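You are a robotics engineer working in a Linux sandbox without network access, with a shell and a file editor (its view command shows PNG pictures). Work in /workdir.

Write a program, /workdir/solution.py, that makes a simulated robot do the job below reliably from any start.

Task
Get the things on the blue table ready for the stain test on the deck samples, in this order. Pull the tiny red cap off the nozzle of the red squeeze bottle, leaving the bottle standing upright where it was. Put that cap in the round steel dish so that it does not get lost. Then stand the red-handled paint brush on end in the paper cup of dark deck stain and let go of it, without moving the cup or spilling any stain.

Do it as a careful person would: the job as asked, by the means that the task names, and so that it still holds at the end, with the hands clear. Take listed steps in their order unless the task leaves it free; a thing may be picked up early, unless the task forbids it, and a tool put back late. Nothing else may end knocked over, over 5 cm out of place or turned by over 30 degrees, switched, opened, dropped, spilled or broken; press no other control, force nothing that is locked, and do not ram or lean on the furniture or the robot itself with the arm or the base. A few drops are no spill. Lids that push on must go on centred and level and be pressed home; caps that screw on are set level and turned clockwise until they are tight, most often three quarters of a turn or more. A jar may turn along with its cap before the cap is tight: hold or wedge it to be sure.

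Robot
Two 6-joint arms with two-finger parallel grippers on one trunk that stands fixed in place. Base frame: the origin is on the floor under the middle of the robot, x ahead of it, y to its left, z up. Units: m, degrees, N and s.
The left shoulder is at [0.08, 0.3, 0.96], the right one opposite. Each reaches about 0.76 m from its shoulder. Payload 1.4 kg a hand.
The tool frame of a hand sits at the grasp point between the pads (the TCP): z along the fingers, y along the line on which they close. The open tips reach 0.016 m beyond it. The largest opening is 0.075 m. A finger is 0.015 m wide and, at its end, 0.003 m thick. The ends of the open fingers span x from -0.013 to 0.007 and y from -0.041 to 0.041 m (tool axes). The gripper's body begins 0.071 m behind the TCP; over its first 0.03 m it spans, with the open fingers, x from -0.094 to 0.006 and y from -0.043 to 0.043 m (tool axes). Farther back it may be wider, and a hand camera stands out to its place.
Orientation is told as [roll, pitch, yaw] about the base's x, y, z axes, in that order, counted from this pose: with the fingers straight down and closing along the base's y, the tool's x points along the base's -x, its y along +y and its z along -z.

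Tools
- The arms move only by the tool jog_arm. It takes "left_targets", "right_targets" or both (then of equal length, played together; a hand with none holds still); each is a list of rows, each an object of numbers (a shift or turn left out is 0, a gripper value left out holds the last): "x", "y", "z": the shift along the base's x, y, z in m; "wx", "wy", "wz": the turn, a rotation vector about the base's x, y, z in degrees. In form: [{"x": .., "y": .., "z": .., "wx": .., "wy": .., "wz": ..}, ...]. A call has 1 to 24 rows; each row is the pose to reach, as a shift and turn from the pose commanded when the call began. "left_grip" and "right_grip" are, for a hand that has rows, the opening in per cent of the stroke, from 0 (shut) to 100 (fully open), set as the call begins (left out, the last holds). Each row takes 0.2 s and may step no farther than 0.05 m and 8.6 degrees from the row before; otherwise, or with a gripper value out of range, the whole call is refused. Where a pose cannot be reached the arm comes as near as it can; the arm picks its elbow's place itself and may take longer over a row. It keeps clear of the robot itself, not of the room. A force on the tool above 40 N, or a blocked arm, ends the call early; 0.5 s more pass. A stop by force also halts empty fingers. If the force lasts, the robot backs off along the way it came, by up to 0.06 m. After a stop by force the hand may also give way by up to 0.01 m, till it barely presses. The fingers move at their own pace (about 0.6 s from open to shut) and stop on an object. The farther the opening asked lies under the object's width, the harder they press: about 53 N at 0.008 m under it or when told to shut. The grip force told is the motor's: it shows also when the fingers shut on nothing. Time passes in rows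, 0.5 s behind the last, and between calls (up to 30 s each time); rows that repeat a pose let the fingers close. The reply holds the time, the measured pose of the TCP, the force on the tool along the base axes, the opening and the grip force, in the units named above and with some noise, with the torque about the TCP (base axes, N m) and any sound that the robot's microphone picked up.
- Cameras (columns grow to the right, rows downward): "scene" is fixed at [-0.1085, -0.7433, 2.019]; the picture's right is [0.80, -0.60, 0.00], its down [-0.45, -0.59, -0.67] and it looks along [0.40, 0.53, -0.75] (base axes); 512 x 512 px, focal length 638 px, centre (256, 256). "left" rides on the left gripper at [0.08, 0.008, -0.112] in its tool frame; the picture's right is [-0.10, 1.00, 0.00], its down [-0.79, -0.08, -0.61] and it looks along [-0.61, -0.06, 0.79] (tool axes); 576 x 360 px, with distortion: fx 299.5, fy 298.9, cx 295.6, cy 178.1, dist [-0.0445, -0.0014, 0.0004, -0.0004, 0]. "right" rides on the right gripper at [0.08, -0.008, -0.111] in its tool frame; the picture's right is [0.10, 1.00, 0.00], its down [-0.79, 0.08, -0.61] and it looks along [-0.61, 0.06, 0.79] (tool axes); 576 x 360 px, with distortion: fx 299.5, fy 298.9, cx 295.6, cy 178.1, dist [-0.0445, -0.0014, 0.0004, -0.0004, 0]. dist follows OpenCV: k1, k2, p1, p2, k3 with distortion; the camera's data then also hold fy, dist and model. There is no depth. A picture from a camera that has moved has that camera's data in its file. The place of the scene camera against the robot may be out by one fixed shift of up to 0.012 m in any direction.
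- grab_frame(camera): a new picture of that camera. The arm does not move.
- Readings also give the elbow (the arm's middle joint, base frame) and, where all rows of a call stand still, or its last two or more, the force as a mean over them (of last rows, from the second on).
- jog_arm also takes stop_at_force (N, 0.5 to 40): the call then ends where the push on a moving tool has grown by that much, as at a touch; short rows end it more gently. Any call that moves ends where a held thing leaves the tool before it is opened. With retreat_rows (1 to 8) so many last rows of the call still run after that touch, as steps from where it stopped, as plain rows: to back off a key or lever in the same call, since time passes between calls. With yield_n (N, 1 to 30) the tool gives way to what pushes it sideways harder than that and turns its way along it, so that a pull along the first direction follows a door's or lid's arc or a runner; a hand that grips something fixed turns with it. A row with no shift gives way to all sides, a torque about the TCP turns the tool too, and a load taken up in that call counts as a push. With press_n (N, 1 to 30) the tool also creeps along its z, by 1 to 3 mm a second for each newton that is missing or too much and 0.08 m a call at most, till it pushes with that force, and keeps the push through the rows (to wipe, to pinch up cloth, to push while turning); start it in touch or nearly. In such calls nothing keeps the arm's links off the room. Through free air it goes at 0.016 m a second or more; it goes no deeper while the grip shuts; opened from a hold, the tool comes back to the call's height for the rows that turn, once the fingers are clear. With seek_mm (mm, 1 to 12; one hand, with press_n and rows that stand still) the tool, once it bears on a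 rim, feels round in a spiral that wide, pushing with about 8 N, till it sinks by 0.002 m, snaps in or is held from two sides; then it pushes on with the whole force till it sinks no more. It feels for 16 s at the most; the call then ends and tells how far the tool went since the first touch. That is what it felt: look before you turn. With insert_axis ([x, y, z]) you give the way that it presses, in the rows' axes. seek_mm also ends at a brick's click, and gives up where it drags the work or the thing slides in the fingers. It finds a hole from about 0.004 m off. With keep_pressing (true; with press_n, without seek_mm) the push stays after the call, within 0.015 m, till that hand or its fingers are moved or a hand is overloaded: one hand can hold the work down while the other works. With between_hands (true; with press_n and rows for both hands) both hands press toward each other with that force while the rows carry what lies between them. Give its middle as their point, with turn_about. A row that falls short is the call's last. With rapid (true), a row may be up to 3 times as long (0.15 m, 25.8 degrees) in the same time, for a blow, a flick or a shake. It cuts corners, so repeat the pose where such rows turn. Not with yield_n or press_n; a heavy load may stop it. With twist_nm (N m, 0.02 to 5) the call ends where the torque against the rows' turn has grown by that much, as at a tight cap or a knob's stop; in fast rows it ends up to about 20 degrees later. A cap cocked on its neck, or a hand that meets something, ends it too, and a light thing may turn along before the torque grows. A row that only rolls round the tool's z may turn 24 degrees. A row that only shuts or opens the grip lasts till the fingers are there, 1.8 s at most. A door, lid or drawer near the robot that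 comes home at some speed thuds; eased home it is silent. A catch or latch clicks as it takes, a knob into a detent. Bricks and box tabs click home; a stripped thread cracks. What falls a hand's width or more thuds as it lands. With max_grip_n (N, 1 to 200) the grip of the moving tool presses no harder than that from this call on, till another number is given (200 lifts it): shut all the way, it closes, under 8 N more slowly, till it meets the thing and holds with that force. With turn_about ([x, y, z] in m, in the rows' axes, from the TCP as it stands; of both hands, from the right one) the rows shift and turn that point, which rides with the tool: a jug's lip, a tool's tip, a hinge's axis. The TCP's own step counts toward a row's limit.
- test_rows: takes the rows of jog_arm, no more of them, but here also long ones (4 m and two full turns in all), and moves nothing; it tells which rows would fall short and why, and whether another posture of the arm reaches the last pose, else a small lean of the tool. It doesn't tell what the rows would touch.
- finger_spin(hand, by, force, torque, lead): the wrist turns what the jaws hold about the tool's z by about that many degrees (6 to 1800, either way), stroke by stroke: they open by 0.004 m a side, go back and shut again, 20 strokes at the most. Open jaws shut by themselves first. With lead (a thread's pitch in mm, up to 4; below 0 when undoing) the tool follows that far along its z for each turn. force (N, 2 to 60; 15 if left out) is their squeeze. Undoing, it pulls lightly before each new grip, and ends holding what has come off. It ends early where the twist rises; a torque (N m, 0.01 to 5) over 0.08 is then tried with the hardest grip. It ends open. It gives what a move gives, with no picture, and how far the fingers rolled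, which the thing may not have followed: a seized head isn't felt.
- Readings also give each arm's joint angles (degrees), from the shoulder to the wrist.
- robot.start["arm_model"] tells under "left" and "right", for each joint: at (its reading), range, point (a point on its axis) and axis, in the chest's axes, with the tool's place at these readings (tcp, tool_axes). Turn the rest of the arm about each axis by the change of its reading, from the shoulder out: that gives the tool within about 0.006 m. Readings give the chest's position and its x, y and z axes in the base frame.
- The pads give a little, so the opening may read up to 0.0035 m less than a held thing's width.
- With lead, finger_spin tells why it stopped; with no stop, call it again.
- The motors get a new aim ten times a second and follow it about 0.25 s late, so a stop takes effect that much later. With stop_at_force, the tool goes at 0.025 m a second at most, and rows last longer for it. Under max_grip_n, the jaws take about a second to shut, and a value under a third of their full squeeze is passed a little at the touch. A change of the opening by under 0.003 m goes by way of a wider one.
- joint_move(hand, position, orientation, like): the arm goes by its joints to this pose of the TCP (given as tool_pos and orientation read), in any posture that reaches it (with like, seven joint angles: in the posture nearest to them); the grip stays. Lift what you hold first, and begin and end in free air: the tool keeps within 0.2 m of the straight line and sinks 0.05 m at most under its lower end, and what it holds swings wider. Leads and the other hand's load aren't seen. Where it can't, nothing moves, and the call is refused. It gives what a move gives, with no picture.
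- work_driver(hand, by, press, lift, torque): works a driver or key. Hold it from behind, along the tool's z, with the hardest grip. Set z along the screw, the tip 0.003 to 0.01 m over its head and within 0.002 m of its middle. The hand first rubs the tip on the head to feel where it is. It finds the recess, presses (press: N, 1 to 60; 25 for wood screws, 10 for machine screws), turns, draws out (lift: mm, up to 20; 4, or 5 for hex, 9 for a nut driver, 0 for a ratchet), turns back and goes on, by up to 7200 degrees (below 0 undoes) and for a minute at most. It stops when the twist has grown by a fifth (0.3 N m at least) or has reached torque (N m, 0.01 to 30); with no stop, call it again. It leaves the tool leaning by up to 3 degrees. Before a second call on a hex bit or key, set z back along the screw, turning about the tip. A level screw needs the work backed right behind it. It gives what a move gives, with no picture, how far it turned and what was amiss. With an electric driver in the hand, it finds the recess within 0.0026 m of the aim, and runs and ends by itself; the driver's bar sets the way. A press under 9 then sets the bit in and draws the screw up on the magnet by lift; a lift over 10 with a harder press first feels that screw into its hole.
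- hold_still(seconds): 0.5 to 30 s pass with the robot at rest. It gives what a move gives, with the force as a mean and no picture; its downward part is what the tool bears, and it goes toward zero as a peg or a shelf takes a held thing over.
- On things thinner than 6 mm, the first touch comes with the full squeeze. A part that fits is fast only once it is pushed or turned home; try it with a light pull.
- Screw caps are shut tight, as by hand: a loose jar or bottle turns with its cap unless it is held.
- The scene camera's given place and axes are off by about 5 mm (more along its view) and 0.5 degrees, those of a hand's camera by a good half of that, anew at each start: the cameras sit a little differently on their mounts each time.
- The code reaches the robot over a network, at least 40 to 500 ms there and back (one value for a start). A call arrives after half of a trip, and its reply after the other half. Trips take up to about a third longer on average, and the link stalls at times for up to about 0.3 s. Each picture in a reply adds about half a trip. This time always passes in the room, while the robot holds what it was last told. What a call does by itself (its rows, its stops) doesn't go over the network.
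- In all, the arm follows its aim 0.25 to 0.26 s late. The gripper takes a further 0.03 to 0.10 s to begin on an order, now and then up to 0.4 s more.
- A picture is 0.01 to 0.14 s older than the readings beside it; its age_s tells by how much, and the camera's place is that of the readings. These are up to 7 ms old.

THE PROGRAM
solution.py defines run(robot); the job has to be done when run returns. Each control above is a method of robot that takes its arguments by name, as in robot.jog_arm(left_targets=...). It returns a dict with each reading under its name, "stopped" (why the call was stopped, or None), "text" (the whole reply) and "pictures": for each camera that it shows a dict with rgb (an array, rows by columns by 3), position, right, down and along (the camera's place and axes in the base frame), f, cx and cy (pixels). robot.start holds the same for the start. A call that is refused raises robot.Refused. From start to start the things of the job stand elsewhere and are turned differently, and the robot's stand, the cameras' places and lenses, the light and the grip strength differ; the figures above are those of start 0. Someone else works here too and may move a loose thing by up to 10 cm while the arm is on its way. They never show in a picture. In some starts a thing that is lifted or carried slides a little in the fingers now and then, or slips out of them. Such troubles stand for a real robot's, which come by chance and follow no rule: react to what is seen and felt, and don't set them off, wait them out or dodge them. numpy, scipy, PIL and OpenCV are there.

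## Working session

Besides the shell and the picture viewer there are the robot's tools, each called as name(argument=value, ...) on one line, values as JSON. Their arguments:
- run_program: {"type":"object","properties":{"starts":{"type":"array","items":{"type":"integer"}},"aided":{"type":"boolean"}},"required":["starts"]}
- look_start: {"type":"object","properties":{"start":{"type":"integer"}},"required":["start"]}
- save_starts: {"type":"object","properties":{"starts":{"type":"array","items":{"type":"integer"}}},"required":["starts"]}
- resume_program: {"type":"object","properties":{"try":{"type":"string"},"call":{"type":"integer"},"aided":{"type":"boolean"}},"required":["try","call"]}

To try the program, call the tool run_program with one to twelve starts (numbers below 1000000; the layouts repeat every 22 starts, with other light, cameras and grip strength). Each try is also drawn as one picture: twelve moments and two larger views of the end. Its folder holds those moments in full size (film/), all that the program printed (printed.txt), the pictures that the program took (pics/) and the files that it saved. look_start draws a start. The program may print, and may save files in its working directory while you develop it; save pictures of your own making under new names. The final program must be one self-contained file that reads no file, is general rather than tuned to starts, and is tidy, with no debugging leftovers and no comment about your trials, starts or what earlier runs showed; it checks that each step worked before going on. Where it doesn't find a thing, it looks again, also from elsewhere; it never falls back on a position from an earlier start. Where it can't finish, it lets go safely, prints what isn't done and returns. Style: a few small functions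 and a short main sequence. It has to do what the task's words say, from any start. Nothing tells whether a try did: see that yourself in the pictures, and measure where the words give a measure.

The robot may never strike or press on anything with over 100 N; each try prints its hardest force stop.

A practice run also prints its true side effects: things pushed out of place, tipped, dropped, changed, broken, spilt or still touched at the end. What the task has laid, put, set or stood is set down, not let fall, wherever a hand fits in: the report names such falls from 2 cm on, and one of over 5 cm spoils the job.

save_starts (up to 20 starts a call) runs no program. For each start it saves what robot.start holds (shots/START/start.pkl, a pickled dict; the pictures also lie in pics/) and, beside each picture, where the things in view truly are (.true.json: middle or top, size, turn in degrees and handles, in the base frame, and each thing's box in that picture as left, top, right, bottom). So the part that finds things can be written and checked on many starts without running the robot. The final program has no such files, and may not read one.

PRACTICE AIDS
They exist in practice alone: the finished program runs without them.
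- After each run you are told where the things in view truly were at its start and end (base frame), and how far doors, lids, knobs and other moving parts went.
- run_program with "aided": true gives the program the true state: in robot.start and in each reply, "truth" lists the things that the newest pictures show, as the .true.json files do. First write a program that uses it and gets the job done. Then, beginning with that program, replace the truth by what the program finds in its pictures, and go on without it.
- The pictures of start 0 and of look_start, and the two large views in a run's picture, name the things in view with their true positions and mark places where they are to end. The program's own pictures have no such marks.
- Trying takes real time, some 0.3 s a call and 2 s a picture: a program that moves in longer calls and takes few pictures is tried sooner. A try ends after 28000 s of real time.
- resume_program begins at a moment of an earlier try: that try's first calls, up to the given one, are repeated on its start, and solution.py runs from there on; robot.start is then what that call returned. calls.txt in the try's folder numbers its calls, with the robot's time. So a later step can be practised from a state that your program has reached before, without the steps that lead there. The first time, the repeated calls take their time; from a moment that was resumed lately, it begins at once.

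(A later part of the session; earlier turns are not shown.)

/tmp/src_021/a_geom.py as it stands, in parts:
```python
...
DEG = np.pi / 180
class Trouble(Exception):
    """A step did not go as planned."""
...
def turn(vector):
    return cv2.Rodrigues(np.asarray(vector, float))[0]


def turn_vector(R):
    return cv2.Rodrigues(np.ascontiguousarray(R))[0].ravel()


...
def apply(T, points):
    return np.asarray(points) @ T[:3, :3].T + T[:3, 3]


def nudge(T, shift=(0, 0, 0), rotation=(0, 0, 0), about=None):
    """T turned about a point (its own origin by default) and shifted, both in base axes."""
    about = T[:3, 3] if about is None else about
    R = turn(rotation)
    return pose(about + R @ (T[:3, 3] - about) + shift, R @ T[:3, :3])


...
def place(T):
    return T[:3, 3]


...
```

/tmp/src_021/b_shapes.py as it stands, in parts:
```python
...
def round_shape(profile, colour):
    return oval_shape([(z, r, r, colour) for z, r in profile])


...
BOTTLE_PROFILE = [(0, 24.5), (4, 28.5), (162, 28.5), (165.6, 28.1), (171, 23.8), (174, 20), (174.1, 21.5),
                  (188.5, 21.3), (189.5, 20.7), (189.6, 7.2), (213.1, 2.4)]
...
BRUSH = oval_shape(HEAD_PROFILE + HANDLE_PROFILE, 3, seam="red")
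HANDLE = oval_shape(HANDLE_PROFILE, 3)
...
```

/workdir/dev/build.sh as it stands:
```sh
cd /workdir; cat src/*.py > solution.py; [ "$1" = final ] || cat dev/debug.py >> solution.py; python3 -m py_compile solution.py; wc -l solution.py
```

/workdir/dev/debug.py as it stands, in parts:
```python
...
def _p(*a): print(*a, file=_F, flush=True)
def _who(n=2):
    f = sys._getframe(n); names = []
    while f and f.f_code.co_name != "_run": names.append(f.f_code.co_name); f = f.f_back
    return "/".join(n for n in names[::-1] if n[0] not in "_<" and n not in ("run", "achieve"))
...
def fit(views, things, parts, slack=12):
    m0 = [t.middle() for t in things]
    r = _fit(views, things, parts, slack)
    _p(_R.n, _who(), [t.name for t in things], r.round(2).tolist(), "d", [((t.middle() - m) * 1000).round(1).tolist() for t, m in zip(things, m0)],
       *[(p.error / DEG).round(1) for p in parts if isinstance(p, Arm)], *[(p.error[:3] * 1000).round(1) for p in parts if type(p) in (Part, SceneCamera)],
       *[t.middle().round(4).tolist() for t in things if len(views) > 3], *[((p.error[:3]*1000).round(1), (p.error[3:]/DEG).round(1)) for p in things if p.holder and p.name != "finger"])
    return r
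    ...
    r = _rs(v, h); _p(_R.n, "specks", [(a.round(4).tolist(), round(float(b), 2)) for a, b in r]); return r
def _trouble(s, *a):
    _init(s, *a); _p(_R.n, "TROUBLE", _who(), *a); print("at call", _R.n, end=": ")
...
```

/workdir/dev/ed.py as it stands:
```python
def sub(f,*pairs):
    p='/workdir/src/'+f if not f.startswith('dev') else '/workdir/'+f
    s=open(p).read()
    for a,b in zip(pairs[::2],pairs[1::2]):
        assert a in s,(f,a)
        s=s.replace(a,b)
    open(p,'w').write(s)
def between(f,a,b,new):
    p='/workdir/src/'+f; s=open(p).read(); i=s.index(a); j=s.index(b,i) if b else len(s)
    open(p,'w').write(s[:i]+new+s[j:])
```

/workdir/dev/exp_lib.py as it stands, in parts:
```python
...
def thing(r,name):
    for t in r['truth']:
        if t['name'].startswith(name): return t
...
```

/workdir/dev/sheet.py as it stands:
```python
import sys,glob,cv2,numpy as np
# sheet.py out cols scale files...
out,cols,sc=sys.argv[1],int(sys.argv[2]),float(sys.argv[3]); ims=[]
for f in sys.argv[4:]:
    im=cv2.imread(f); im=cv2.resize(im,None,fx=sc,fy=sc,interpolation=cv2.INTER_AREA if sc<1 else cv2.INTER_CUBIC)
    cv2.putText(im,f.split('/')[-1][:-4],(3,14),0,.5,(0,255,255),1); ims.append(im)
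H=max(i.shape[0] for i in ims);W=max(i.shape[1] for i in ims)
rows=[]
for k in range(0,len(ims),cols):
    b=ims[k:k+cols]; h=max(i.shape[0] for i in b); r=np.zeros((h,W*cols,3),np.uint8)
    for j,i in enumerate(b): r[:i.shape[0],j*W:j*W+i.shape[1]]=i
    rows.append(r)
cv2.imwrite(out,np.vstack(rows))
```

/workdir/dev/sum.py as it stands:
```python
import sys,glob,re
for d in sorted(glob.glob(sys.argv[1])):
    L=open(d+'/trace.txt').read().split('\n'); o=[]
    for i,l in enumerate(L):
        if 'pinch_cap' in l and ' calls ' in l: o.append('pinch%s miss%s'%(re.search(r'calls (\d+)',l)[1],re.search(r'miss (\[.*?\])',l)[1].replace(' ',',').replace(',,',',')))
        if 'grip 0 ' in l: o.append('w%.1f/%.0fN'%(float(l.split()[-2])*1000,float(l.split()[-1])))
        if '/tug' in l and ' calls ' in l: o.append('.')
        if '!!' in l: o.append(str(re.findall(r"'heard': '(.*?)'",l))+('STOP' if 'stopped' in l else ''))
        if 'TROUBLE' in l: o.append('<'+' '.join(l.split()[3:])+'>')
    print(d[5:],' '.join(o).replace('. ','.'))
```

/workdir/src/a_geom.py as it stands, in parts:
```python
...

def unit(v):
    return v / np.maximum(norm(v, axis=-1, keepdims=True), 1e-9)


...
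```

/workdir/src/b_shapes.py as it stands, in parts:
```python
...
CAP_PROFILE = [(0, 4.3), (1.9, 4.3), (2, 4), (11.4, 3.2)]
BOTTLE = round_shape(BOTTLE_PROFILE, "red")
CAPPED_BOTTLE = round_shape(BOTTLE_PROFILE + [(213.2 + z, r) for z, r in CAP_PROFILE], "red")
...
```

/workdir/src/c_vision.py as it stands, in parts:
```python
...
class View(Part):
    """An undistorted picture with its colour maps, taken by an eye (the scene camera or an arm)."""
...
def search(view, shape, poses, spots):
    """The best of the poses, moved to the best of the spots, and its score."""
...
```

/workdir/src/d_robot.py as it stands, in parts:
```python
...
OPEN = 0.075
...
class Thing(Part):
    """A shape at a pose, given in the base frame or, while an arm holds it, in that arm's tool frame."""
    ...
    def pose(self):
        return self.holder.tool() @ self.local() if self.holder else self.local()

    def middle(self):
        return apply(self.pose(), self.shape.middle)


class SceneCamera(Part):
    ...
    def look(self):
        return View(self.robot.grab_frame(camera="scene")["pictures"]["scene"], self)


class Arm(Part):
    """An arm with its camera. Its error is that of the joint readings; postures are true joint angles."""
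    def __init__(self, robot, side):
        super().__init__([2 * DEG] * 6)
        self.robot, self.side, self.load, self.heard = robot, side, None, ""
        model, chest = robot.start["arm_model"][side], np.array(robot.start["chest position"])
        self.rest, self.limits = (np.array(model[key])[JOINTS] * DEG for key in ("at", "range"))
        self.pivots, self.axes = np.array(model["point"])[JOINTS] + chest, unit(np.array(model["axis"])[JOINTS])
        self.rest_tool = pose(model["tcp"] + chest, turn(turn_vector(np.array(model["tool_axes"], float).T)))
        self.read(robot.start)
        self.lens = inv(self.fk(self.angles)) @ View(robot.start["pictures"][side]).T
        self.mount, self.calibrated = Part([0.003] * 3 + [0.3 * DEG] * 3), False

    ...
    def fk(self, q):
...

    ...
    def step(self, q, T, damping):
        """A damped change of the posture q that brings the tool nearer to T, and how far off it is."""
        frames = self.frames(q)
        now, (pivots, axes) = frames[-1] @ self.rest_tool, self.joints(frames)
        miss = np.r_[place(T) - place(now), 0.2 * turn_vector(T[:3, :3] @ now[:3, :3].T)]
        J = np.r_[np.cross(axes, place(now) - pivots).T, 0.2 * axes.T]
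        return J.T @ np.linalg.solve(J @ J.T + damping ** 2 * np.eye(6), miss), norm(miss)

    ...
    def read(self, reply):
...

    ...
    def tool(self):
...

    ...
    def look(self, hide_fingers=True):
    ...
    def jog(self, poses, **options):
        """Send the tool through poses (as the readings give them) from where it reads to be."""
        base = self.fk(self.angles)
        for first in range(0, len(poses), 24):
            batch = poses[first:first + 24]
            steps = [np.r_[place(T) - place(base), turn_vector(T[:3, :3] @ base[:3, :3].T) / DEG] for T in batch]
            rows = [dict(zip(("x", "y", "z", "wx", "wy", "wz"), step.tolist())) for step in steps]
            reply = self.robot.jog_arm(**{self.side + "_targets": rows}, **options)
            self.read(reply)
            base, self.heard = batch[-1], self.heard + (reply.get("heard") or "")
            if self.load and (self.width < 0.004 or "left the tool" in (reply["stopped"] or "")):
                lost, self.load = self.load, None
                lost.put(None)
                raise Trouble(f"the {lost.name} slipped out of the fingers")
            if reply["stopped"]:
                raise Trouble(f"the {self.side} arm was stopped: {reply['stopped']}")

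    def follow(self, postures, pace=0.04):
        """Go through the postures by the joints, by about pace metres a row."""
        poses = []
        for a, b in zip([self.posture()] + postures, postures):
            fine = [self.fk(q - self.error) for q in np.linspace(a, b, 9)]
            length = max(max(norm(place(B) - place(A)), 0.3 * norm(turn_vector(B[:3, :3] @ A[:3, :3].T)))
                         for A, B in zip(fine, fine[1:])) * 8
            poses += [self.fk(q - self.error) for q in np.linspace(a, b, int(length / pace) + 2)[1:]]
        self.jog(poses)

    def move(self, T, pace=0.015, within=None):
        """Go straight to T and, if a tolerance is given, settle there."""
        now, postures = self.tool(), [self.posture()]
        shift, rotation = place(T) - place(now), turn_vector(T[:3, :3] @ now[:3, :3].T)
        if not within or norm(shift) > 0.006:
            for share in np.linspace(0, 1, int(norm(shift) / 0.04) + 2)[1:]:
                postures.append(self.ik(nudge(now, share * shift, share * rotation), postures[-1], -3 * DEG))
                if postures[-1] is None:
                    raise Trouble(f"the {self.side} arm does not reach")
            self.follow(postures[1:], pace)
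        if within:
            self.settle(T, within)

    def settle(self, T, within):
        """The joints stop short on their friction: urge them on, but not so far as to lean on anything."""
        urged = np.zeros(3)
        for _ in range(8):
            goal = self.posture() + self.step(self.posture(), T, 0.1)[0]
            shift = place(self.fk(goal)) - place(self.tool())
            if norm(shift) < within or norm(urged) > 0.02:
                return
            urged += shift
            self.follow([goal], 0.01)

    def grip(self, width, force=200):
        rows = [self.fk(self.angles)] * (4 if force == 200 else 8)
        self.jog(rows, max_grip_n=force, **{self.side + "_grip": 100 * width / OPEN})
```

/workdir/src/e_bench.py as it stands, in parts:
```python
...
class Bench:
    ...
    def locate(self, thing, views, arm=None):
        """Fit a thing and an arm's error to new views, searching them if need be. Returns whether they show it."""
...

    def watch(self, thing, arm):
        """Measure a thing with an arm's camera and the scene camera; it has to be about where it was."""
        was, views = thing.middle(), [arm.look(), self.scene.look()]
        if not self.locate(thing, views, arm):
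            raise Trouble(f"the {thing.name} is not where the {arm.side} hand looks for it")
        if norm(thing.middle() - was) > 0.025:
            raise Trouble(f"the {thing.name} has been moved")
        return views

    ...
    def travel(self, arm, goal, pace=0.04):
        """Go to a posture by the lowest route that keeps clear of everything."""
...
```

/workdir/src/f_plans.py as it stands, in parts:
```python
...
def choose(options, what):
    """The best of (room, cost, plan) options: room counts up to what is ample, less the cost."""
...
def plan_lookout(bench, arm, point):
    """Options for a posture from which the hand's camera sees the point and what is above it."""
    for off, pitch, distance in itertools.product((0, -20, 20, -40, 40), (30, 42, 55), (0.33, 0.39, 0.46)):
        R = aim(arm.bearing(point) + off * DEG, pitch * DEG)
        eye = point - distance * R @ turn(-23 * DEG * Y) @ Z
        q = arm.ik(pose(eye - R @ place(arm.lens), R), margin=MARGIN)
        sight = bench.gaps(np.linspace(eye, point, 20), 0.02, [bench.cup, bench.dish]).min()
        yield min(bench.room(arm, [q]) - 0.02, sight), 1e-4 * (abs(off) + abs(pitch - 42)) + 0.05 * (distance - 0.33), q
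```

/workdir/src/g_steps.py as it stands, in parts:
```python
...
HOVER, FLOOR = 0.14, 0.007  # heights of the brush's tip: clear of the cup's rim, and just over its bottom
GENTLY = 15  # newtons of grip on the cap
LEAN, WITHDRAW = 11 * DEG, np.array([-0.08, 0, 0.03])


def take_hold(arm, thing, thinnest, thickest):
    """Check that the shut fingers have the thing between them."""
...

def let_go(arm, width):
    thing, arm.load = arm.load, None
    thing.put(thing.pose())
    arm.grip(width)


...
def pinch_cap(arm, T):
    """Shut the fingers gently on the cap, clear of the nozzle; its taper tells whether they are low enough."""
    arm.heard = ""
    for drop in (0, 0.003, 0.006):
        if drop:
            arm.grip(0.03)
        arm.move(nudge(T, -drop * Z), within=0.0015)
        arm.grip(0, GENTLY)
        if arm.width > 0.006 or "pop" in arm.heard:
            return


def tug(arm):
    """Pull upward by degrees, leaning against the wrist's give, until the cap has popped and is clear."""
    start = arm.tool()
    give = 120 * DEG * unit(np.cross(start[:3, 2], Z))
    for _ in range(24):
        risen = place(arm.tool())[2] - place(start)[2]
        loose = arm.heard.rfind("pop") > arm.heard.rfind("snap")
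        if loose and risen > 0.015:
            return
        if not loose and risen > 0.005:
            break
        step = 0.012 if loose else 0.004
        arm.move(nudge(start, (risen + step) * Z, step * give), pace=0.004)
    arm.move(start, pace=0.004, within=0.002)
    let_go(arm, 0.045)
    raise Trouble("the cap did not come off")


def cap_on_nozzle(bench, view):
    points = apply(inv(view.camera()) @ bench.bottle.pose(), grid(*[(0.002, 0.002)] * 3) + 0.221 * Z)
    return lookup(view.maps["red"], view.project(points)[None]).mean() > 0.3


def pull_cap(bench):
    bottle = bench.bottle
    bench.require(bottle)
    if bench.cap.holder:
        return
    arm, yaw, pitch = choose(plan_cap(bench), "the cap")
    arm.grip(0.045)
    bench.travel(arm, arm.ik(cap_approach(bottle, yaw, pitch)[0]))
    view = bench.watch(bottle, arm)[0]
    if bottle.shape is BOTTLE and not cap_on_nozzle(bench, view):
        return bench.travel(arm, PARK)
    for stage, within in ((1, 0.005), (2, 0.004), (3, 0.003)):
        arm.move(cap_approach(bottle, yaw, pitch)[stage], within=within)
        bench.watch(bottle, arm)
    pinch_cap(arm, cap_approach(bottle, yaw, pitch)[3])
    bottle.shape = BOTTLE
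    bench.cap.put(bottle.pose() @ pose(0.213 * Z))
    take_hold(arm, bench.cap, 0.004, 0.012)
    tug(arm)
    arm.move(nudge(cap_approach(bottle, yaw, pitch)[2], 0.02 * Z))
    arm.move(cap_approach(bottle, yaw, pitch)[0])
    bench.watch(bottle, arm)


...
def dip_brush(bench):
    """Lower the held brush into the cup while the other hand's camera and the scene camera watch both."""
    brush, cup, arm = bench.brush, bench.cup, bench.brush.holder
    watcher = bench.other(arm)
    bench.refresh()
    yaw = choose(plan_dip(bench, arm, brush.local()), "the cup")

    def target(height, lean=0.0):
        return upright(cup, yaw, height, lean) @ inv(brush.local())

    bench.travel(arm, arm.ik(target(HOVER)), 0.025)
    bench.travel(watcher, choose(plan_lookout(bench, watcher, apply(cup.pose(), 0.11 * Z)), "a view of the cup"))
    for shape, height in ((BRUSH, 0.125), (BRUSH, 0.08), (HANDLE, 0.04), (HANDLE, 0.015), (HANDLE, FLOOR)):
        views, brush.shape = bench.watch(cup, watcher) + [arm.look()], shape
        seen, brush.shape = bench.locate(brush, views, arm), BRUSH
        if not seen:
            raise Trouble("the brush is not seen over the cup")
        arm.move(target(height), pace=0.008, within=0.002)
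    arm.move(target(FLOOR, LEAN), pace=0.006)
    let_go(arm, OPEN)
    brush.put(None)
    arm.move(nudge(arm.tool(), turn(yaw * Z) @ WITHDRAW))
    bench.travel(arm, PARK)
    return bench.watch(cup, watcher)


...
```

View /workdir/dev/s.jpg

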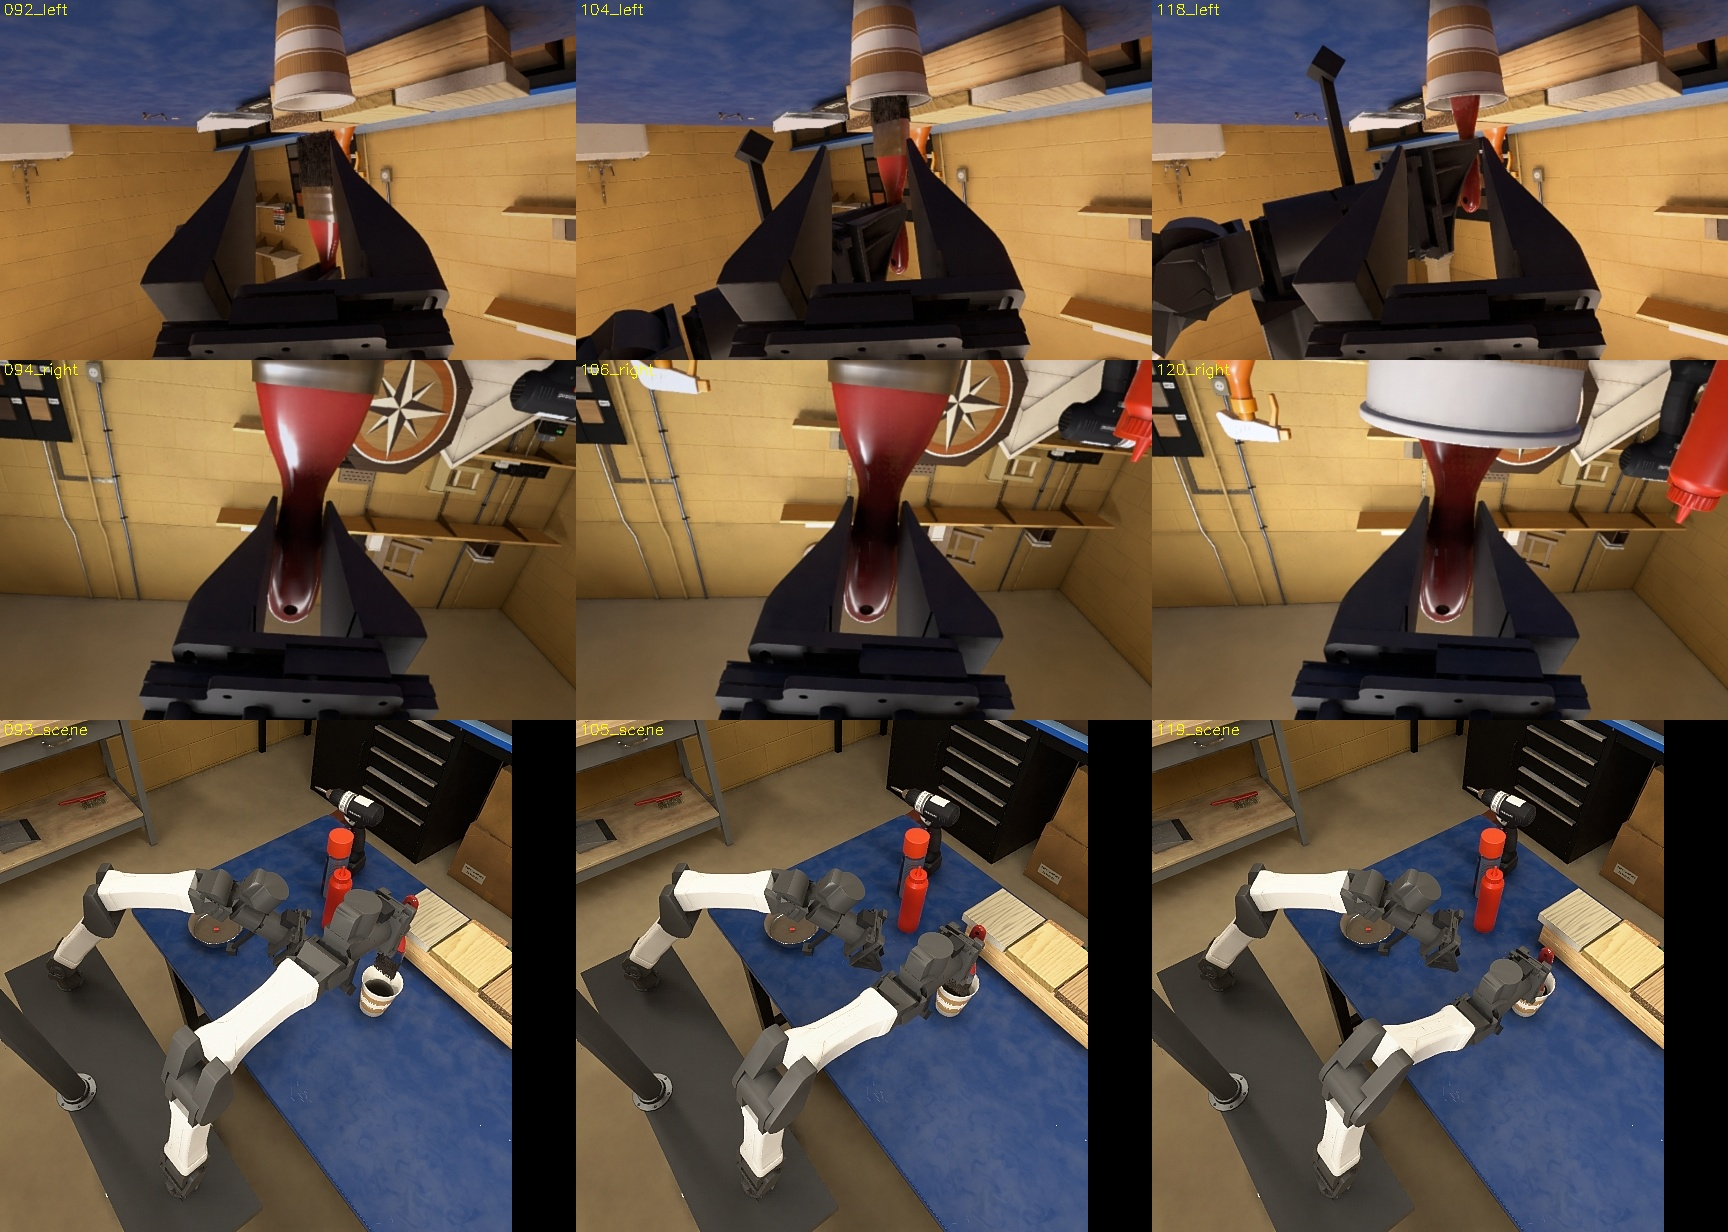

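```bash
cd /workdir && python3 - <<'E'
import glob,re
for d in sorted(glob.glob('runs/021_*')+glob.glob('runs/033_*')):
    L=[l for l in open(d+'/trace.txt') if 'dip_brush' in l]
    cup=[l for l in L if "watch/locate ['cup']" in l]; br=[l for l in L if "dip_brush/locate ['brush']" in l]; mv=[l for l in L if 'dip_brush right calls' in l or 'dip_brush left calls' in l]
    f=lambda l:[float(x) for x in re.findall(r'-?\d+\.\d*',re.search(r'\]\] (\[.*?\])',l.split(' d ')[1])[1])]
    print(d[5:],'wJ2',[f(l)[1] for l in cup[:5]],'sh',[re.search(r'\[\[(.*?)\]',l)[1] for l in cup[:1]],'dz',[float(re.search(r'd \[\[(.*?)\]\]',l)[1].split(',')[2]) for l in br[:5]],'miss',[float(re.search(r'miss \[(.*?)\]',l)[1].split()[2]) for l in mv[:7]])
E
```

```text
021_start66 wJ2 [-0.6, -0.6, -0.6, -0.5, -0.6] sh ['0.86'] dz [-0.0, -0.5, 0.5, 0.7, 0.2] miss [0.3, 4.5, 0.2, -2.6, 0.1, 1.5, -5.9]
021_start67 wJ2 [-1.0, -0.9, -0.9, -0.9, -1.0] sh ['0.88'] dz [-4.9, -1.0, 0.1, -0.5, -0.1] miss [-1.0, 1.3, 1.7, 0.2, 0.8, 2.4, 0.8]
021_start68 wJ2 [-0.1, -0.2, -0.0, -0.1, -0.2] sh ['0.89'] dz [-3.4, 1.1, -1.1, 1.1, 1.3] miss [1.5, -0.1, 0.8, 0.4, 1.5, 1.1, -5.1]
021_start69 wJ2 [-1.2, -1.1, -1.2, -1.2, -1.1] sh ['0.81'] dz [0.3, 0.2, -0.1, -0.5, -0.1] miss [0.4, 0.5, 0.1, -0.3, 1.2, 0.0, 0.1]
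021_start70 wJ2 [-0.0, -0.1, -0.2, 0.4, -0.4] sh ['0.8'] dz [-5.0, 0.6, 0.6, -4.2, 9.2] miss [3.6, -0.5, -0.5, 0.3, 4.0, 3.9, -14.0]
021_start71 wJ2 [0.6, 0.6, 0.6, 0.6, 0.6] sh ['0.98'] dz [0.7, 0.3, 0.3, -0.9, -1.4] miss [0.2, -0.3, 1.7, 1.7, 0.6, -1.6, 7.7]
021_start72 wJ2 [0.4, 0.4, 0.4, 0.6, 0.6] sh ['0.9'] dz [1.8, -0.5, -0.0, -1.8, 1.0] miss [-1.7, 0.3, -0.5, -0.5, 1.5, -1.0, 2.7]
021_start73 wJ2 [0.5, 0.7, 0.7, 0.7, 0.8] sh ['0.85'] dz [5.2, -1.0, 0.7, 0.1, 0.2] miss [-1.9, -0.9, 1.5, 1.3, -0.7, 0.3, -2.4]
021_start74 wJ2 [0.0, -0.0, 0.0, 0.1, 0.0] sh ['0.9'] dz [-0.2, -2.5, -0.2, 0.2, 1.1] miss [-1.1, 1.2, -1.5, 0.3, 1.0, 0.2, 0.4]
021_start76 wJ2 [-0.5, -0.3, -0.1, -0.1, -0.0] sh ['0.85'] dz [-11.8, 1.1, -1.1, 0.8, 0.8] miss [2.1, 1.8, 0.2, 1.0, -1.7, -2.1, 1.9]
021_start77 wJ2 [1.8, 1.8, 1.9, 1.9, 1.4] sh ['0.81'] dz [5.3, 0.3, -0.5, -0.3, 3.8] miss [0.2, -1.0, 0.4, 0.3, 3.3, 4.5, -16.9]
021_start78 wJ2 [-0.3, -0.4, -0.4, -0.4, -0.4] sh ['0.89'] dz [-3.4, -1.5, 1.2, 0.9, 0.8] miss [1.2, 2.5, 1.0, -0.2, 1.5, 2.3, -11.7]
033_start79 wJ2 [0.6, 0.6, 0.6, 0.6, 0.6] sh ['0.91'] dz [-10.1, -0.8, 0.8, 0.1, 0.2] miss [-0.8, 1.0, 1.1, 1.1, 0.6, -2.4, 5.0]
033_start80 wJ2 [-0.3, -0.0, 0.0, 0.1, 0.2] sh ['0.87'] dz [-4.7, -1.3, 1.1, 0.1, 0.4] miss [0.2, 0.8, -1.9, 1.3, -0.4, -1.6, -1.6]
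033_start81 wJ2 [-0.3, -0.5, -0.4, -0.4, -1.4] sh ['0.83'] dz [-8.5, 0.1, -0.7, 0.5, 8.5] miss [0.7, 1.0, 0.1, 0.9, 5.8, 4.3, -13.6]
033_start82 wJ2 [-1.1, -1.1, -1.1, -1.1, -1.1] sh ['0.84'] dz [-2.6, -0.2, 0.5, 0.6, 0.1] miss [-0.2, 0.8, -1.4, 0.6, 0.8, -0.3, 2.6]
033_start83 wJ2 [-0.3, -0.2, -0.1, -0.0, -0.2] sh ['0.86'] dz [-3.7, -0.7, -1.0, 1.1, 1.2] miss [0.5, 0.5, 1.2, 1.3, 0.4, -0.3, -1.5]
033_start84 wJ2 [] sh [] dz [] miss []
033_start85 wJ2 [-1.4, -1.5, -1.6, -1.6, -1.7] sh ['0.78'] dz [2.3, -0.5, 1.2, 0.5, 0.9] miss [-0.2, 1.3, 0.2, 0.0, 1.6, 3.1, -9.2]
033_start86 wJ2 [-0.3, -0.4, -0.0, 0.0, 0.0] sh ['0.9'] dz [-8.6, 0.7, -2.2, 0.5, -0.5] miss [-0.9, 1.6, 0.2, 1.6, 0.2, -1.9, 2.3]
033_start87 wJ2 [-1.2, -1.2, -1.1, -1.1, -1.2] sh ['0.94'] dz [-3.7, -0.6, -0.3, 0.2, 0.5] miss [-0.5, -0.9, -2.2, 0.5, 0.3, -0.9, -0.0]
033_start88 wJ2 [-1.1, -1.1, -1.9, -2.2, -2.7] sh ['0.61'] dz [3.6, -2.2, 8.7, 0.2, 9.4] miss [-1.5, 1.2, 0.2, 4.1, 19.1, 0.3, 2.7]
033_start90 wJ2 [-0.6, -0.4, -0.5, -0.6, -0.4] sh ['0.89'] dz [-3.1, -2.2, 3.1, 0.3, 0.0] miss [-0.7, -1.1, -1.9, -0.1, 1.5, -1.0, -0.9]
```

```bash
cd /workdir && cp -r src /tmp/src_033 && python3 - <<'E'
exec(open('dev/ed.py').read())
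sub('d_robot.py',
'''        self.lens = inv(self.fk(self.angles)) @ View(robot.start["pictures"][side]).T
''','''        self.command = self.fk(self.angles)
        self.lens = inv(self.command) @ View(robot.start["pictures"][side]).T
''',
'''            base, self.heard = batch[-1], self.heard + (reply.get("heard") or "")
''','''            base, self.heard = batch[-1], self.heard + (reply.get("heard") or "")
            ordered = nudge(self.command, steps[-1][:3], steps[-1][3:] * DEG)
            self.command = self.fk(self.angles) if reply["stopped"] else ordered
''',
'''    def settle(self, T, within):
''','''    def settle(self, T, within, urge=0.02):
''',
'''norm(urged) > 0.02:''','''norm(urged) > urge:''',
'''    def grip(self, width, force=200):''','''    def relax(self):
        """Bring the command back to the tool if it has run ahead, so that the arm neither presses nor pulls."""
        now = self.fk(self.angles)
        shift, rotation = difference(now, self.command)
        if norm(shift) > 0.01:
            self.jog([nudge(now, share * shift, share * rotation) for share in np.linspace(0, 1, 7)[1:]])

    def grip(self, width, force=200):''',
'''        shift, rotation = place(T) - place(now), turn_vector(T[:3, :3] @ now[:3, :3].T)
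''','''        shift, rotation = difference(T, now)
''',
'''        miss = np.r_[place(T) - place(now), 0.2 * turn_vector(T[:3, :3] @ now[:3, :3].T)]
''','''        miss = np.concatenate(difference(T, now)) * [1, 1, 1, 0.2, 0.2, 0.2]
''',
'''            steps = [np.r_[place(T) - place(base), turn_vector(T[:3, :3] @ base[:3, :3].T) / DEG] for T in batch]
''','''            steps = [np.concatenate(difference(T, base)) / [1, 1, 1, DEG, DEG, DEG] for T in batch]
''',
'''nudge(self.command, steps[-1][:3], steps[-1][3:] * DEG)''','''nudge(self.command, steps[-1][:3], DEG * steps[-1][3:])''',
'''            length = max(max(norm(place(B) - place(A)), 0.3 * norm(turn_vector(B[:3, :3] @ A[:3, :3].T)))
                         for A, B in zip(fine, fine[1:])) * 8
''','''            length = 8 * max(max(norm(shift), 0.3 * norm(swing)) for shift, swing in map(difference, fine[1:], fine))
''')
sub('a_geom.py','''def unit(v):''','''def difference(T, start):
    """The shift and the rotation (base axes) that lead from the pose start to T."""
    return T[:3, 3] - start[:3, 3], turn_vector(T[:3, :3] @ start[:3, :3].T)


def unit(v):''')
sub('e_bench.py',
'''    def watch(self, thing, arm):
        """Measure a thing with an arm's camera and the scene camera; it has to be about where it was."""
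        was, views = thing.middle(), [arm.look(), self.scene.look()]
        if not self.locate(thing, views, arm):
''','''    def watch(self, thing, arm, arm_moved=True):
        """Measure a thing with an arm's camera and the scene camera; it has to be about where it was."""
        was, views = thing.middle(), [arm.look(), self.scene.look()]
        if not self.locate(thing, views, arm if arm_moved else None):
''')
sub('f_plans.py','turn(-23 * DEG * Y)','turn(-27 * DEG * Y)')
sub('g_steps.py',
'''def let_go(arm, width):
''','''def let_go(arm, width):
    arm.relax()
''',
'''        arm.move(nudge(T, -drop * Z), within=0.0015)
''','''        arm.settle(nudge(T, -drop * Z), 0.0015, urge=0.04)
''',
'''    tug(arm)
''','''    tug(bench, arm)
''',
'''    bench.travel(watcher, choose(plan_lookout(bench, watcher, apply(cup.pose(), 0.11 * Z)), "a view of the cup"))
    for shape, height in ((BRUSH, 0.125), (BRUSH, 0.08), (HANDLE, 0.04), (HANDLE, 0.015), (HANDLE, FLOOR)):
        views, brush.shape = bench.watch(cup, watcher) + [arm.look()], shape
        seen, brush.shape = bench.locate(brush, views, arm), BRUSH
        if not seen:
            raise Trouble("the brush is not seen over the cup")
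        arm.move(target(height), pace=0.008, within=0.002)
    arm.move(target(FLOOR, LEAN), pace=0.006)
    let_go(arm, OPEN)
''','''    watcher.grip(OPEN)
    bench.travel(watcher, choose(plan_lookout(bench, watcher, apply(cup.pose(), 0.11 * Z)), "a view of the cup"))
    for stage, (shape, height, lean) in enumerate(DIP_STAGES):
        views, brush.shape = bench.watch(cup, watcher, arm_moved=stage == 0) + [arm.look()], shape
        seen, brush.shape = bench.locate(brush, views, arm), BRUSH
        if not seen:
            raise Trouble("the brush is not seen over the cup")
        arm.move(target(height, lean), pace=0.008, within=0.002)
    let_go(arm, OPEN)
''',
'''LEAN, WITHDRAW = 11 * DEG, np.array([-0.08, 0, 0.03])
''','''LEAN, WITHDRAW = 11 * DEG, np.array([-0.08, 0, 0.03])
# what shows of the brush, and the height and lean that it goes to next
DIP_STAGES = [(BRUSH, 0.125, 0), (BRUSH, 0.08, 0), (HANDLE, 0.04, 0), (HANDLE, 0.022, LEAN), (HANDLE, FLOOR, LEAN)]
''')
between('g_steps.py','def tug(arm):','def cap_on_nozzle','''def nozzle_height(bench, arm):
    """How high over the fingertips the hand's camera shows the nozzle's tip, even if the bottle has come along."""
    bottle = Thing("bottle", BOTTLE, bench.bottle.pose())
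    bottle.spread = [0.008] * 3 + [0.03, 0.03, 0]
    fit([arm.look()], [bottle], [bottle])
    return (apply(bottle.pose(), NOZZLE_TIP * Z) - place(arm.tool()))[2]


def tug(bench, arm):
    """Pull upward by degrees, leaning against the wrist's give, and see that the bottle stays behind."""
    start, parted = arm.tool(), nozzle_height(bench, arm) - 0.003
    give = 120 * DEG * unit(np.cross(start[:3, 2], Z))
    for step in [0.02] + [0.004] * 16:
        risen = (place(arm.tool()) - place(start))[2]
        if risen < 0.006 and not arm.heard.endswith("snap"):
            arm.move(nudge(start, (risen + step) * Z, step * give), pace=0.01)
    if nozzle_height(bench, arm) > parted:
        arm.relax()
        if nozzle_height(bench, arm) > parted:
            let_go(arm, 0.045)
            raise Trouble("the cap did not come off")
    arm.move(nudge(start, 0.03 * Z), within=0.006)


''')
sub('g_steps.py','pose(0.213 * Z)','pose(NOZZLE_TIP * Z)')
sub('b_shapes.py','''BOTTLE = round_shape(BOTTLE_PROFILE, "red")''','''NOZZLE_TIP = BOTTLE_PROFILE[-1][0] / 1000
BOTTLE = round_shape(BOTTLE_PROFILE, "red")''')
sub('dev/debug.py','''def _trouble(s''','''_nh, _relax, _settle = nozzle_height, Arm.relax, Arm.settle
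def nozzle_height(b, a):
    r = _nh(b, a); _p(_R.n, "nozzle_height", round(r * 1000, 1), "z", round(place(a.tool())[2] * 1000, 1)); return r
def relax(s):
    d = difference(s.command, s.fk(s.angles)); T = s.tool(); _relax(s)
    _p(_R.n, _who(), "relax lead", (d[0] * 1000).round(1), (d[1] / DEG).round(1), "moved", (difference(s.tool(), T)[0] * 1000).round(1))
def settle(s, T, *a, **k):
    n = _R.n; _settle(s, T, *a, **k)
    if k: _p(_R.n, _who(), s.side, "calls", _R.n - n, "miss", ((place(s.tool()) - place(T)) * 1000).round(1))
Arm.relax, Arm.settle = relax, settle
def _trouble(s''')
sub('dev/sum.py','''        if '!!' in l:''','''        if ' nozzle_height ' in l and ' z ' in l: o.append('N%s@%s'%(l.split()[2],l.split()[4][2:]))
        if 'relax lead' in l: o.append('lead%.0f'%float(re.search(r'lead \\[(.*?)\\]',l)[1].split()[2]))
        if '!!' in l:''')
E
sh dev/build.sh
```

```text
1225 solution.py
```

run_program(starts=[84,88,80,90,74,81])

```text
start 84: the program ran to its end; ended at 173 s after 110 calls; force stops 0; side effects: none; picture: runs/036_start84/film.png
truly, at the start (base frame, m): red squeeze bottle middle [0.659, 0.111, 1.006], turned -74.0 degrees; nozzle cap middle [0.659, 0.111, 1.119], turned -74.0 degrees; steel parts dish middle [0.364, 0.124, 0.921], turned 97.0 degrees; paint brush middle [0.426, -0.161, 0.908], turned -163.0 degrees; stain cup top [0.641, -0.239, 0.905], turned 68.0 degrees
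truly, at the end (base frame, m): red squeeze bottle middle [0.659, 0.111, 1.006], turned -74.0 degrees; steel parts dish middle [0.364, 0.124, 0.921], turned 97.0 degrees; paint brush middle [0.671, -0.238, 1.009], turned -176.0 degrees; stain cup top [0.641, -0.24, 0.905], turned 69.0 degrees
truly, parts that move: drill chuck turns from 0 (shut) to 360 (open) degrees: 0 at the start, 0 to 0 on the way, 0 at the end; drill clutch ring turns from 0 (shut) to 330 (open) degrees: 210 at the start, 210 to 210 on the way, 210 at the end; drill trigger slides from 0 (shut) to 8 (open) mm: -0 at the start, -0 to -0 on the way, -0 at the end; drill direction switch slides from 0 (shut) to 6 (open) mm: 0 at the start, 0 to 0 on the way, 0 at the end; stain remover spray trigger turns from 0 (shut) to 20 (open) degrees: -0 at the start, -0 to -0 on the way, -0 at the end
All done.

start 88: the program ran to its end; ended at 242 s after 153 calls; force stops 0; side effects: none; picture: runs/036_start88/film.png
truly, at the start (base frame, m): red squeeze bottle middle [0.727, 0.015, 1.006], turned -180.0 degrees; steel parts dish middle [0.454, 0.183, 0.921], turned 121.0 degrees; paint brush middle [0.442, -0.085, 0.908], turned -28.0 degrees; stain cup top [0.634, -0.24, 0.905], turned 45.0 degrees
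truly, at the end (base frame, m): red squeeze bottle middle [0.727, 0.015, 1.006], turned 180.0 degrees; steel parts dish middle [0.454, 0.183, 0.921], turned 121.0 degrees; paint brush middle [0.664, -0.237, 1.009], turned -174.0 degrees; stain cup top [0.634, -0.24, 0.905], turned 45.0 degrees
truly, parts that move: drill direction switch slides from 0 (shut) to 6 (open) mm: 0 at the start, 0 to 0 on the way, 0 at the end; drill clutch ring turns from 0 (shut) to 330 (open) degrees: 210 at the start, 210 to 210 on the way, 210 at the end; drill trigger slides from 0 (shut) to 8 (open) mm: -0 at the start, -0 to -0 on the way, -0 at the end; drill chuck turns from 0 (shut) to 360 (open) degrees: 0 at the start, 0 to 0 on the way, 0 at the end; stain remover spray trigger turns from 0 (shut) to 20 (open) degrees: -0 at the start, -0 to -0 on the way, -0 at the end
at call 69: Could not yet stand the brush in the cup: the brush has been moved.
All done.

start 80: the program ran to its end; ended at 208 s after 139 calls; force stops 0; side effects: none; picture: runs/036_start80/film.png
truly, at the start (base frame, m): red squeeze bottle middle [0.652, -0.12, 1.006], turned 26.0 degrees; nozzle cap middle [0.652, -0.12, 1.119], turned 26.0 degrees; steel parts dish middle [0.417, 0.129, 0.921], turned -141.0 degrees; paint brush middle [0.512, -0.285, 0.908], turned 24.0 degrees; cup of deck stain middle [0.582, -0.429, 0.956], turned -145.0 degrees
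truly, at the end (base frame, m): red squeeze bottle middle [0.652, -0.12, 1.006], turned 26.0 degrees; steel parts dish middle [0.417, 0.129, 0.921], turned -141.0 degrees; paint brush middle [0.61, -0.436, 1.01], turned 166.0 degrees; stain cup top [0.582, -0.429, 0.905], turned -145.0 degrees
truly, parts that move: drill direction switch slides from 0 (shut) to 6 (open) mm: 0 at the start, 0 to 0 on the way, 0 at the end; drill clutch ring turns from 0 (shut) to 330 (open) degrees: 210 at the start, 210 to 210 on the way, 210 at the end; drill trigger slides from 0 (shut) to 8 (open) mm: -0 at the start, -0 to -0 on the way, -0 at the end; drill chuck turns from 0 (shut) to 360 (open) degrees: 0 at the start, 0 to 0 on the way, 0 at the end; stain remover spray trigger turns from 0 (shut) to 20 (open) degrees: -0 at the start, -0 to -0 on the way, -0 at the end
All done.

start 90: the program ran to its end; ended at 173 s after 119 calls; force stops 0; side effects: none; picture: runs/036_start90/film.png
truly, at the start (base frame, m): red squeeze bottle middle [0.788, 0.303, 1.006], turned 23.0 degrees; steel parts dish middle [0.451, 0.174, 0.921], turned -96.0 degrees; paint brush middle [0.448, -0.069, 0.908], turned -129.0 degrees; cup of deck stain middle [0.647, -0.199, 0.956], turned -50.0 degrees
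truly, at the end (base frame, m): red squeeze bottle middle [0.788, 0.303, 1.006], turned 23.0 degrees; steel parts dish middle [0.451, 0.174, 0.921], turned -96.0 degrees; paint brush middle [0.676, -0.192, 1.009], turned -167.0 degrees; stain cup top [0.646, -0.199, 0.905], turned -50.0 degrees
truly, parts that move: drill chuck turns from 0 (shut) to 360 (open) degrees: 0 at the start, 0 to 0 on the way, 0 at the end; drill clutch ring turns from 0 (shut) to 330 (open) degrees: 210 at the start, 210 to 210 on the way, 210 at the end; drill direction switch slides from 0 (shut) to 6 (open) mm: 0 at the start, 0 to 0 on the way, 0 at the end; stain remover spray trigger turns from 0 (shut) to 20 (open) degrees: -0 at the start, -0 to -0 on the way, -0 at the end
All done.

start 74: the program ran to its end; ended at 188 s after 137 calls; force stops 0; side effects: none; picture: runs/036_start74/film.png
truly, at the start (base frame, m): red squeeze bottle middle [0.679, 0.071, 1.006], turned -134.0 degrees; nozzle cap middle [0.679, 0.071, 1.119], turned -134.0 degrees; steel parts dish middle [0.433, 0.167, 0.921], turned -10.0 degrees; paint brush middle [0.494, -0.077, 0.908], turned -151.0 degrees; cup of deck stain middle [0.56, -0.338, 0.956], turned 126.0 degrees
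truly, at the end (base frame, m): red squeeze bottle middle [0.679, 0.071, 1.006], turned -134.0 degrees; steel parts dish middle [0.433, 0.167, 0.921], turned -9.0 degrees; paint brush middle [0.589, -0.34, 1.01], turned 176.0 degrees; stain cup top [0.56, -0.338, 0.905], turned 126.0 degrees
truly, parts that move: drill chuck turns from 0 (shut) to 360 (open) degrees: 0 at the start, 0 to 0 on the way, 0 at the end; drill clutch ring turns from 0 (shut) to 330 (open) degrees: 210 at the start, 210 to 210 on the way, 210 at the end; drill direction switch slides from 0 (shut) to 6 (open) mm: 0 at the start, 0 to 0 on the way, 0 at the end; drill trigger slides from 0 (shut) to 8 (open) mm: -0 at the start, -0 to -0 on the way, -0 at the end
All done.

start 81: the program ran to its end; ended at 179 s after 129 calls; force stops 0; side effects: none; picture: runs/036_start81/film.png
truly, at the start (base frame, m): red squeeze bottle middle [0.673, 0.089, 1.006], turned 10.0 degrees; steel parts dish middle [0.388, 0.155, 0.921], turned -145.0 degrees; paint brush middle [0.393, -0.118, 0.908], turned 70.0 degrees
truly, at the end (base frame, m): red squeeze bottle middle [0.673, 0.089, 1.006], turned 10.0 degrees; steel parts dish middle [0.388, 0.155, 0.921], turned -145.0 degrees; paint brush middle [0.66, -0.222, 1.009], turned -173.0 degrees; stain cup top [0.63, -0.225, 0.905], turned 18.0 degrees
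truly, parts that move: drill chuck turns from 0 (shut) to 360 (open) degrees: 0 at the start, 0 to 0 on the way, 0 at the end; drill clutch ring turns from 0 (shut) to 330 (open) degrees: 210 at the start, 210 to 210 on the way, 210 at the end; drill direction switch slides from 0 (shut) to 6 (open) mm: 0 at the start, 0 to 0 on the way, 0 at the end; drill trigger slides from 0 (shut) to 8 (open) mm: -0 at the start, -0 to -0 on the way, -0 at the end
All done.
```

```bash
cd /workdir && python3 dev/sum.py 'runs/036_*' | cut -c1-500; cat > dev/dip.py <<'E'
import glob,re,sys
for d in sorted(glob.glob(sys.argv[1])):
    L=[l for l in open(d+'/trace.txt') if 'dip_brush' in l]
    cup=[l for l in L if "watch/locate ['cup']" in l]; br=[l for l in L if "dip_brush/locate ['brush']" in l]; mv=[l for l in L if 'dip_brush right calls' in l or 'dip_brush left calls' in l]
    print(d[5:],'cup',[re.search(r'\[\[(.*?)\]',l)[1] for l in cup],'dxy',[round(sum(float(x)**2 for x in re.search(r'd \[\[(.*?)\]\]',l)[1].split(','))**.5,1) for l in cup],'br',[re.search(r'\[\[(.*?)\]',l)[1] for l in br],'dz',[float(re.search(r'd \[\[(.*?)\]\]',l)[1].split(',')[2]) for l in br],'miss',[float(re.search(r'miss \[(.*?)\]',l)[1].split()[2]) for l in mv],[re.search(r'lead \[(.*?)\]',l)[1].split()[2] for l in L if 'lead' in l])
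E
python3 dev/dip.py 'runs/036_*' | tr -d "'"; python3 dev/sheet.py dev/s.jpg 3 1 $(for d in runs/036_*; do ls $d/pics/*_left.png | tail -2 | head -1; done)
```

```text
036_start74 pinch1 miss[-1.2,-0.6,-0.5] w7.1/35N N-7.6@20.6 ['pop'] .N-16.0@29.9 .lead-5 w24.0/55N lead-4 w24.7/55N lead-4
036_start80 pinch5 miss[,0.6,0.6,-1.,] w7.2/38N N-7.7@21.4 ['pop'] .N-20.3@34.7 .lead1 w23.6/58N lead-5 w23.7/58N lead-5
036_start81 pinch2 miss[,0.,-0.4,-0.1] w6.7/34N N-10.6@23.6 ['pop'] .N-16.0@29.7 .lead-5 w23.2/50N lead-3 w24.1/50N lead-4
036_start84 pinch1 miss[,0.2,0.3,-0.2] w6.8/36N N-8.6@21.5 .['pop'] .N-15.4@29.8 .lead-4 w24.0/55N lead-4
036_start88 pinch1 miss[,1.3,0.,-1.,] w7.5/35N N-7.1@20.1 ['pop'] .N-23.1@36.6 .lead-6 <the brush has been moved> w23.6/54N lead-6 w25.0/53N lead-5
036_start90 pinch2 miss[-2.1,0.8,0.4] w7.3/35N N-5.9@19.5 .....['pop'] .N-17.4@32.9 .lead-4 w23.6/57N lead2
036_start74 cup [0.92, 0.9, 0.83, 0.84, 0.9, 0.84] dxy [0.0, 0.1, 0.1, 0.1, 0.1, 0.2] br [0.69, 0.77, 0.66, 0.64, 0.67] dz [-4.6, -0.1, 0.4, -0.7, 1.2] miss [0.4, 0.0, 0.5, 0.6, 0.3, -2.8] [-3.7]
036_start80 cup [0.86, 0.84, 0.74, 0.74, 0.79, 0.78] dxy [0.1, 0.1, 0.1, 0.1, 0.2, 0.4] br [0.7, 0.59, 0.66, 0.68, 0.66] dz [-4.1, -2.3, 1.2, 0.9, 1.0] miss [-1.4, 1.1, -0.2, -1.5, 0.1, -3.7] [-5.1]
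036_start81 cup [0.83, 0.82, 0.77, 0.76, 0.8, 0.77] dxy [0.2, 0.1, 0.1, 0.0, 0.1, 0.4] br [0.77, 0.85, 0.63, 0.74, 0.66] dz [-7.7, -1.8, 2.1, -0.5, 1.3] miss [-0.3, 1.2, 0.4, -1.3, 1.3, -4.7] [-3.7]
036_start84 cup [0.75, 0.72, 0.66, 0.65, 0.66, 0.71] dxy [0.1, 0.1, 0.0, 0.1, 0.8, 0.1] br [0.73, 0.8, 0.64, 0.74, 0.71] dz [4.3, 0.6, 1.1, -2.2, 0.1] miss [-1.4, 0.8, 0.3, -1.0, 1.1, -5.2] [-3.9]
036_start88 cup [0.77, 0.73, 0.71, 0.69, 0.72, 0.72] dxy [0.1, 0.1, 0.0, 0.1, 0.0, 0.8] br [0.64, 0.76, 0.71, 0.69, 0.72] dz [-6.8, -0.5, 1.0, -0.2, 1.0] miss [0.8, -1.4, 1.0, -2.0, 1.0, -8.2] [-4.8]
036_start90 cup [0.89, 0.85, 0.79, 0.78, 0.85, 0.82] dxy [0.3, 0.0, 0.2, 0.0, 0.1, 0.7] br [0.65, 0.74, 0.6, 0.74, 0.75] dz [-3.0, -0.8, 4.0, -1.8, 1.7] miss [-0.2, -0.8, -0.8, 0.1, -0.7, 0.3] [1.5]
```

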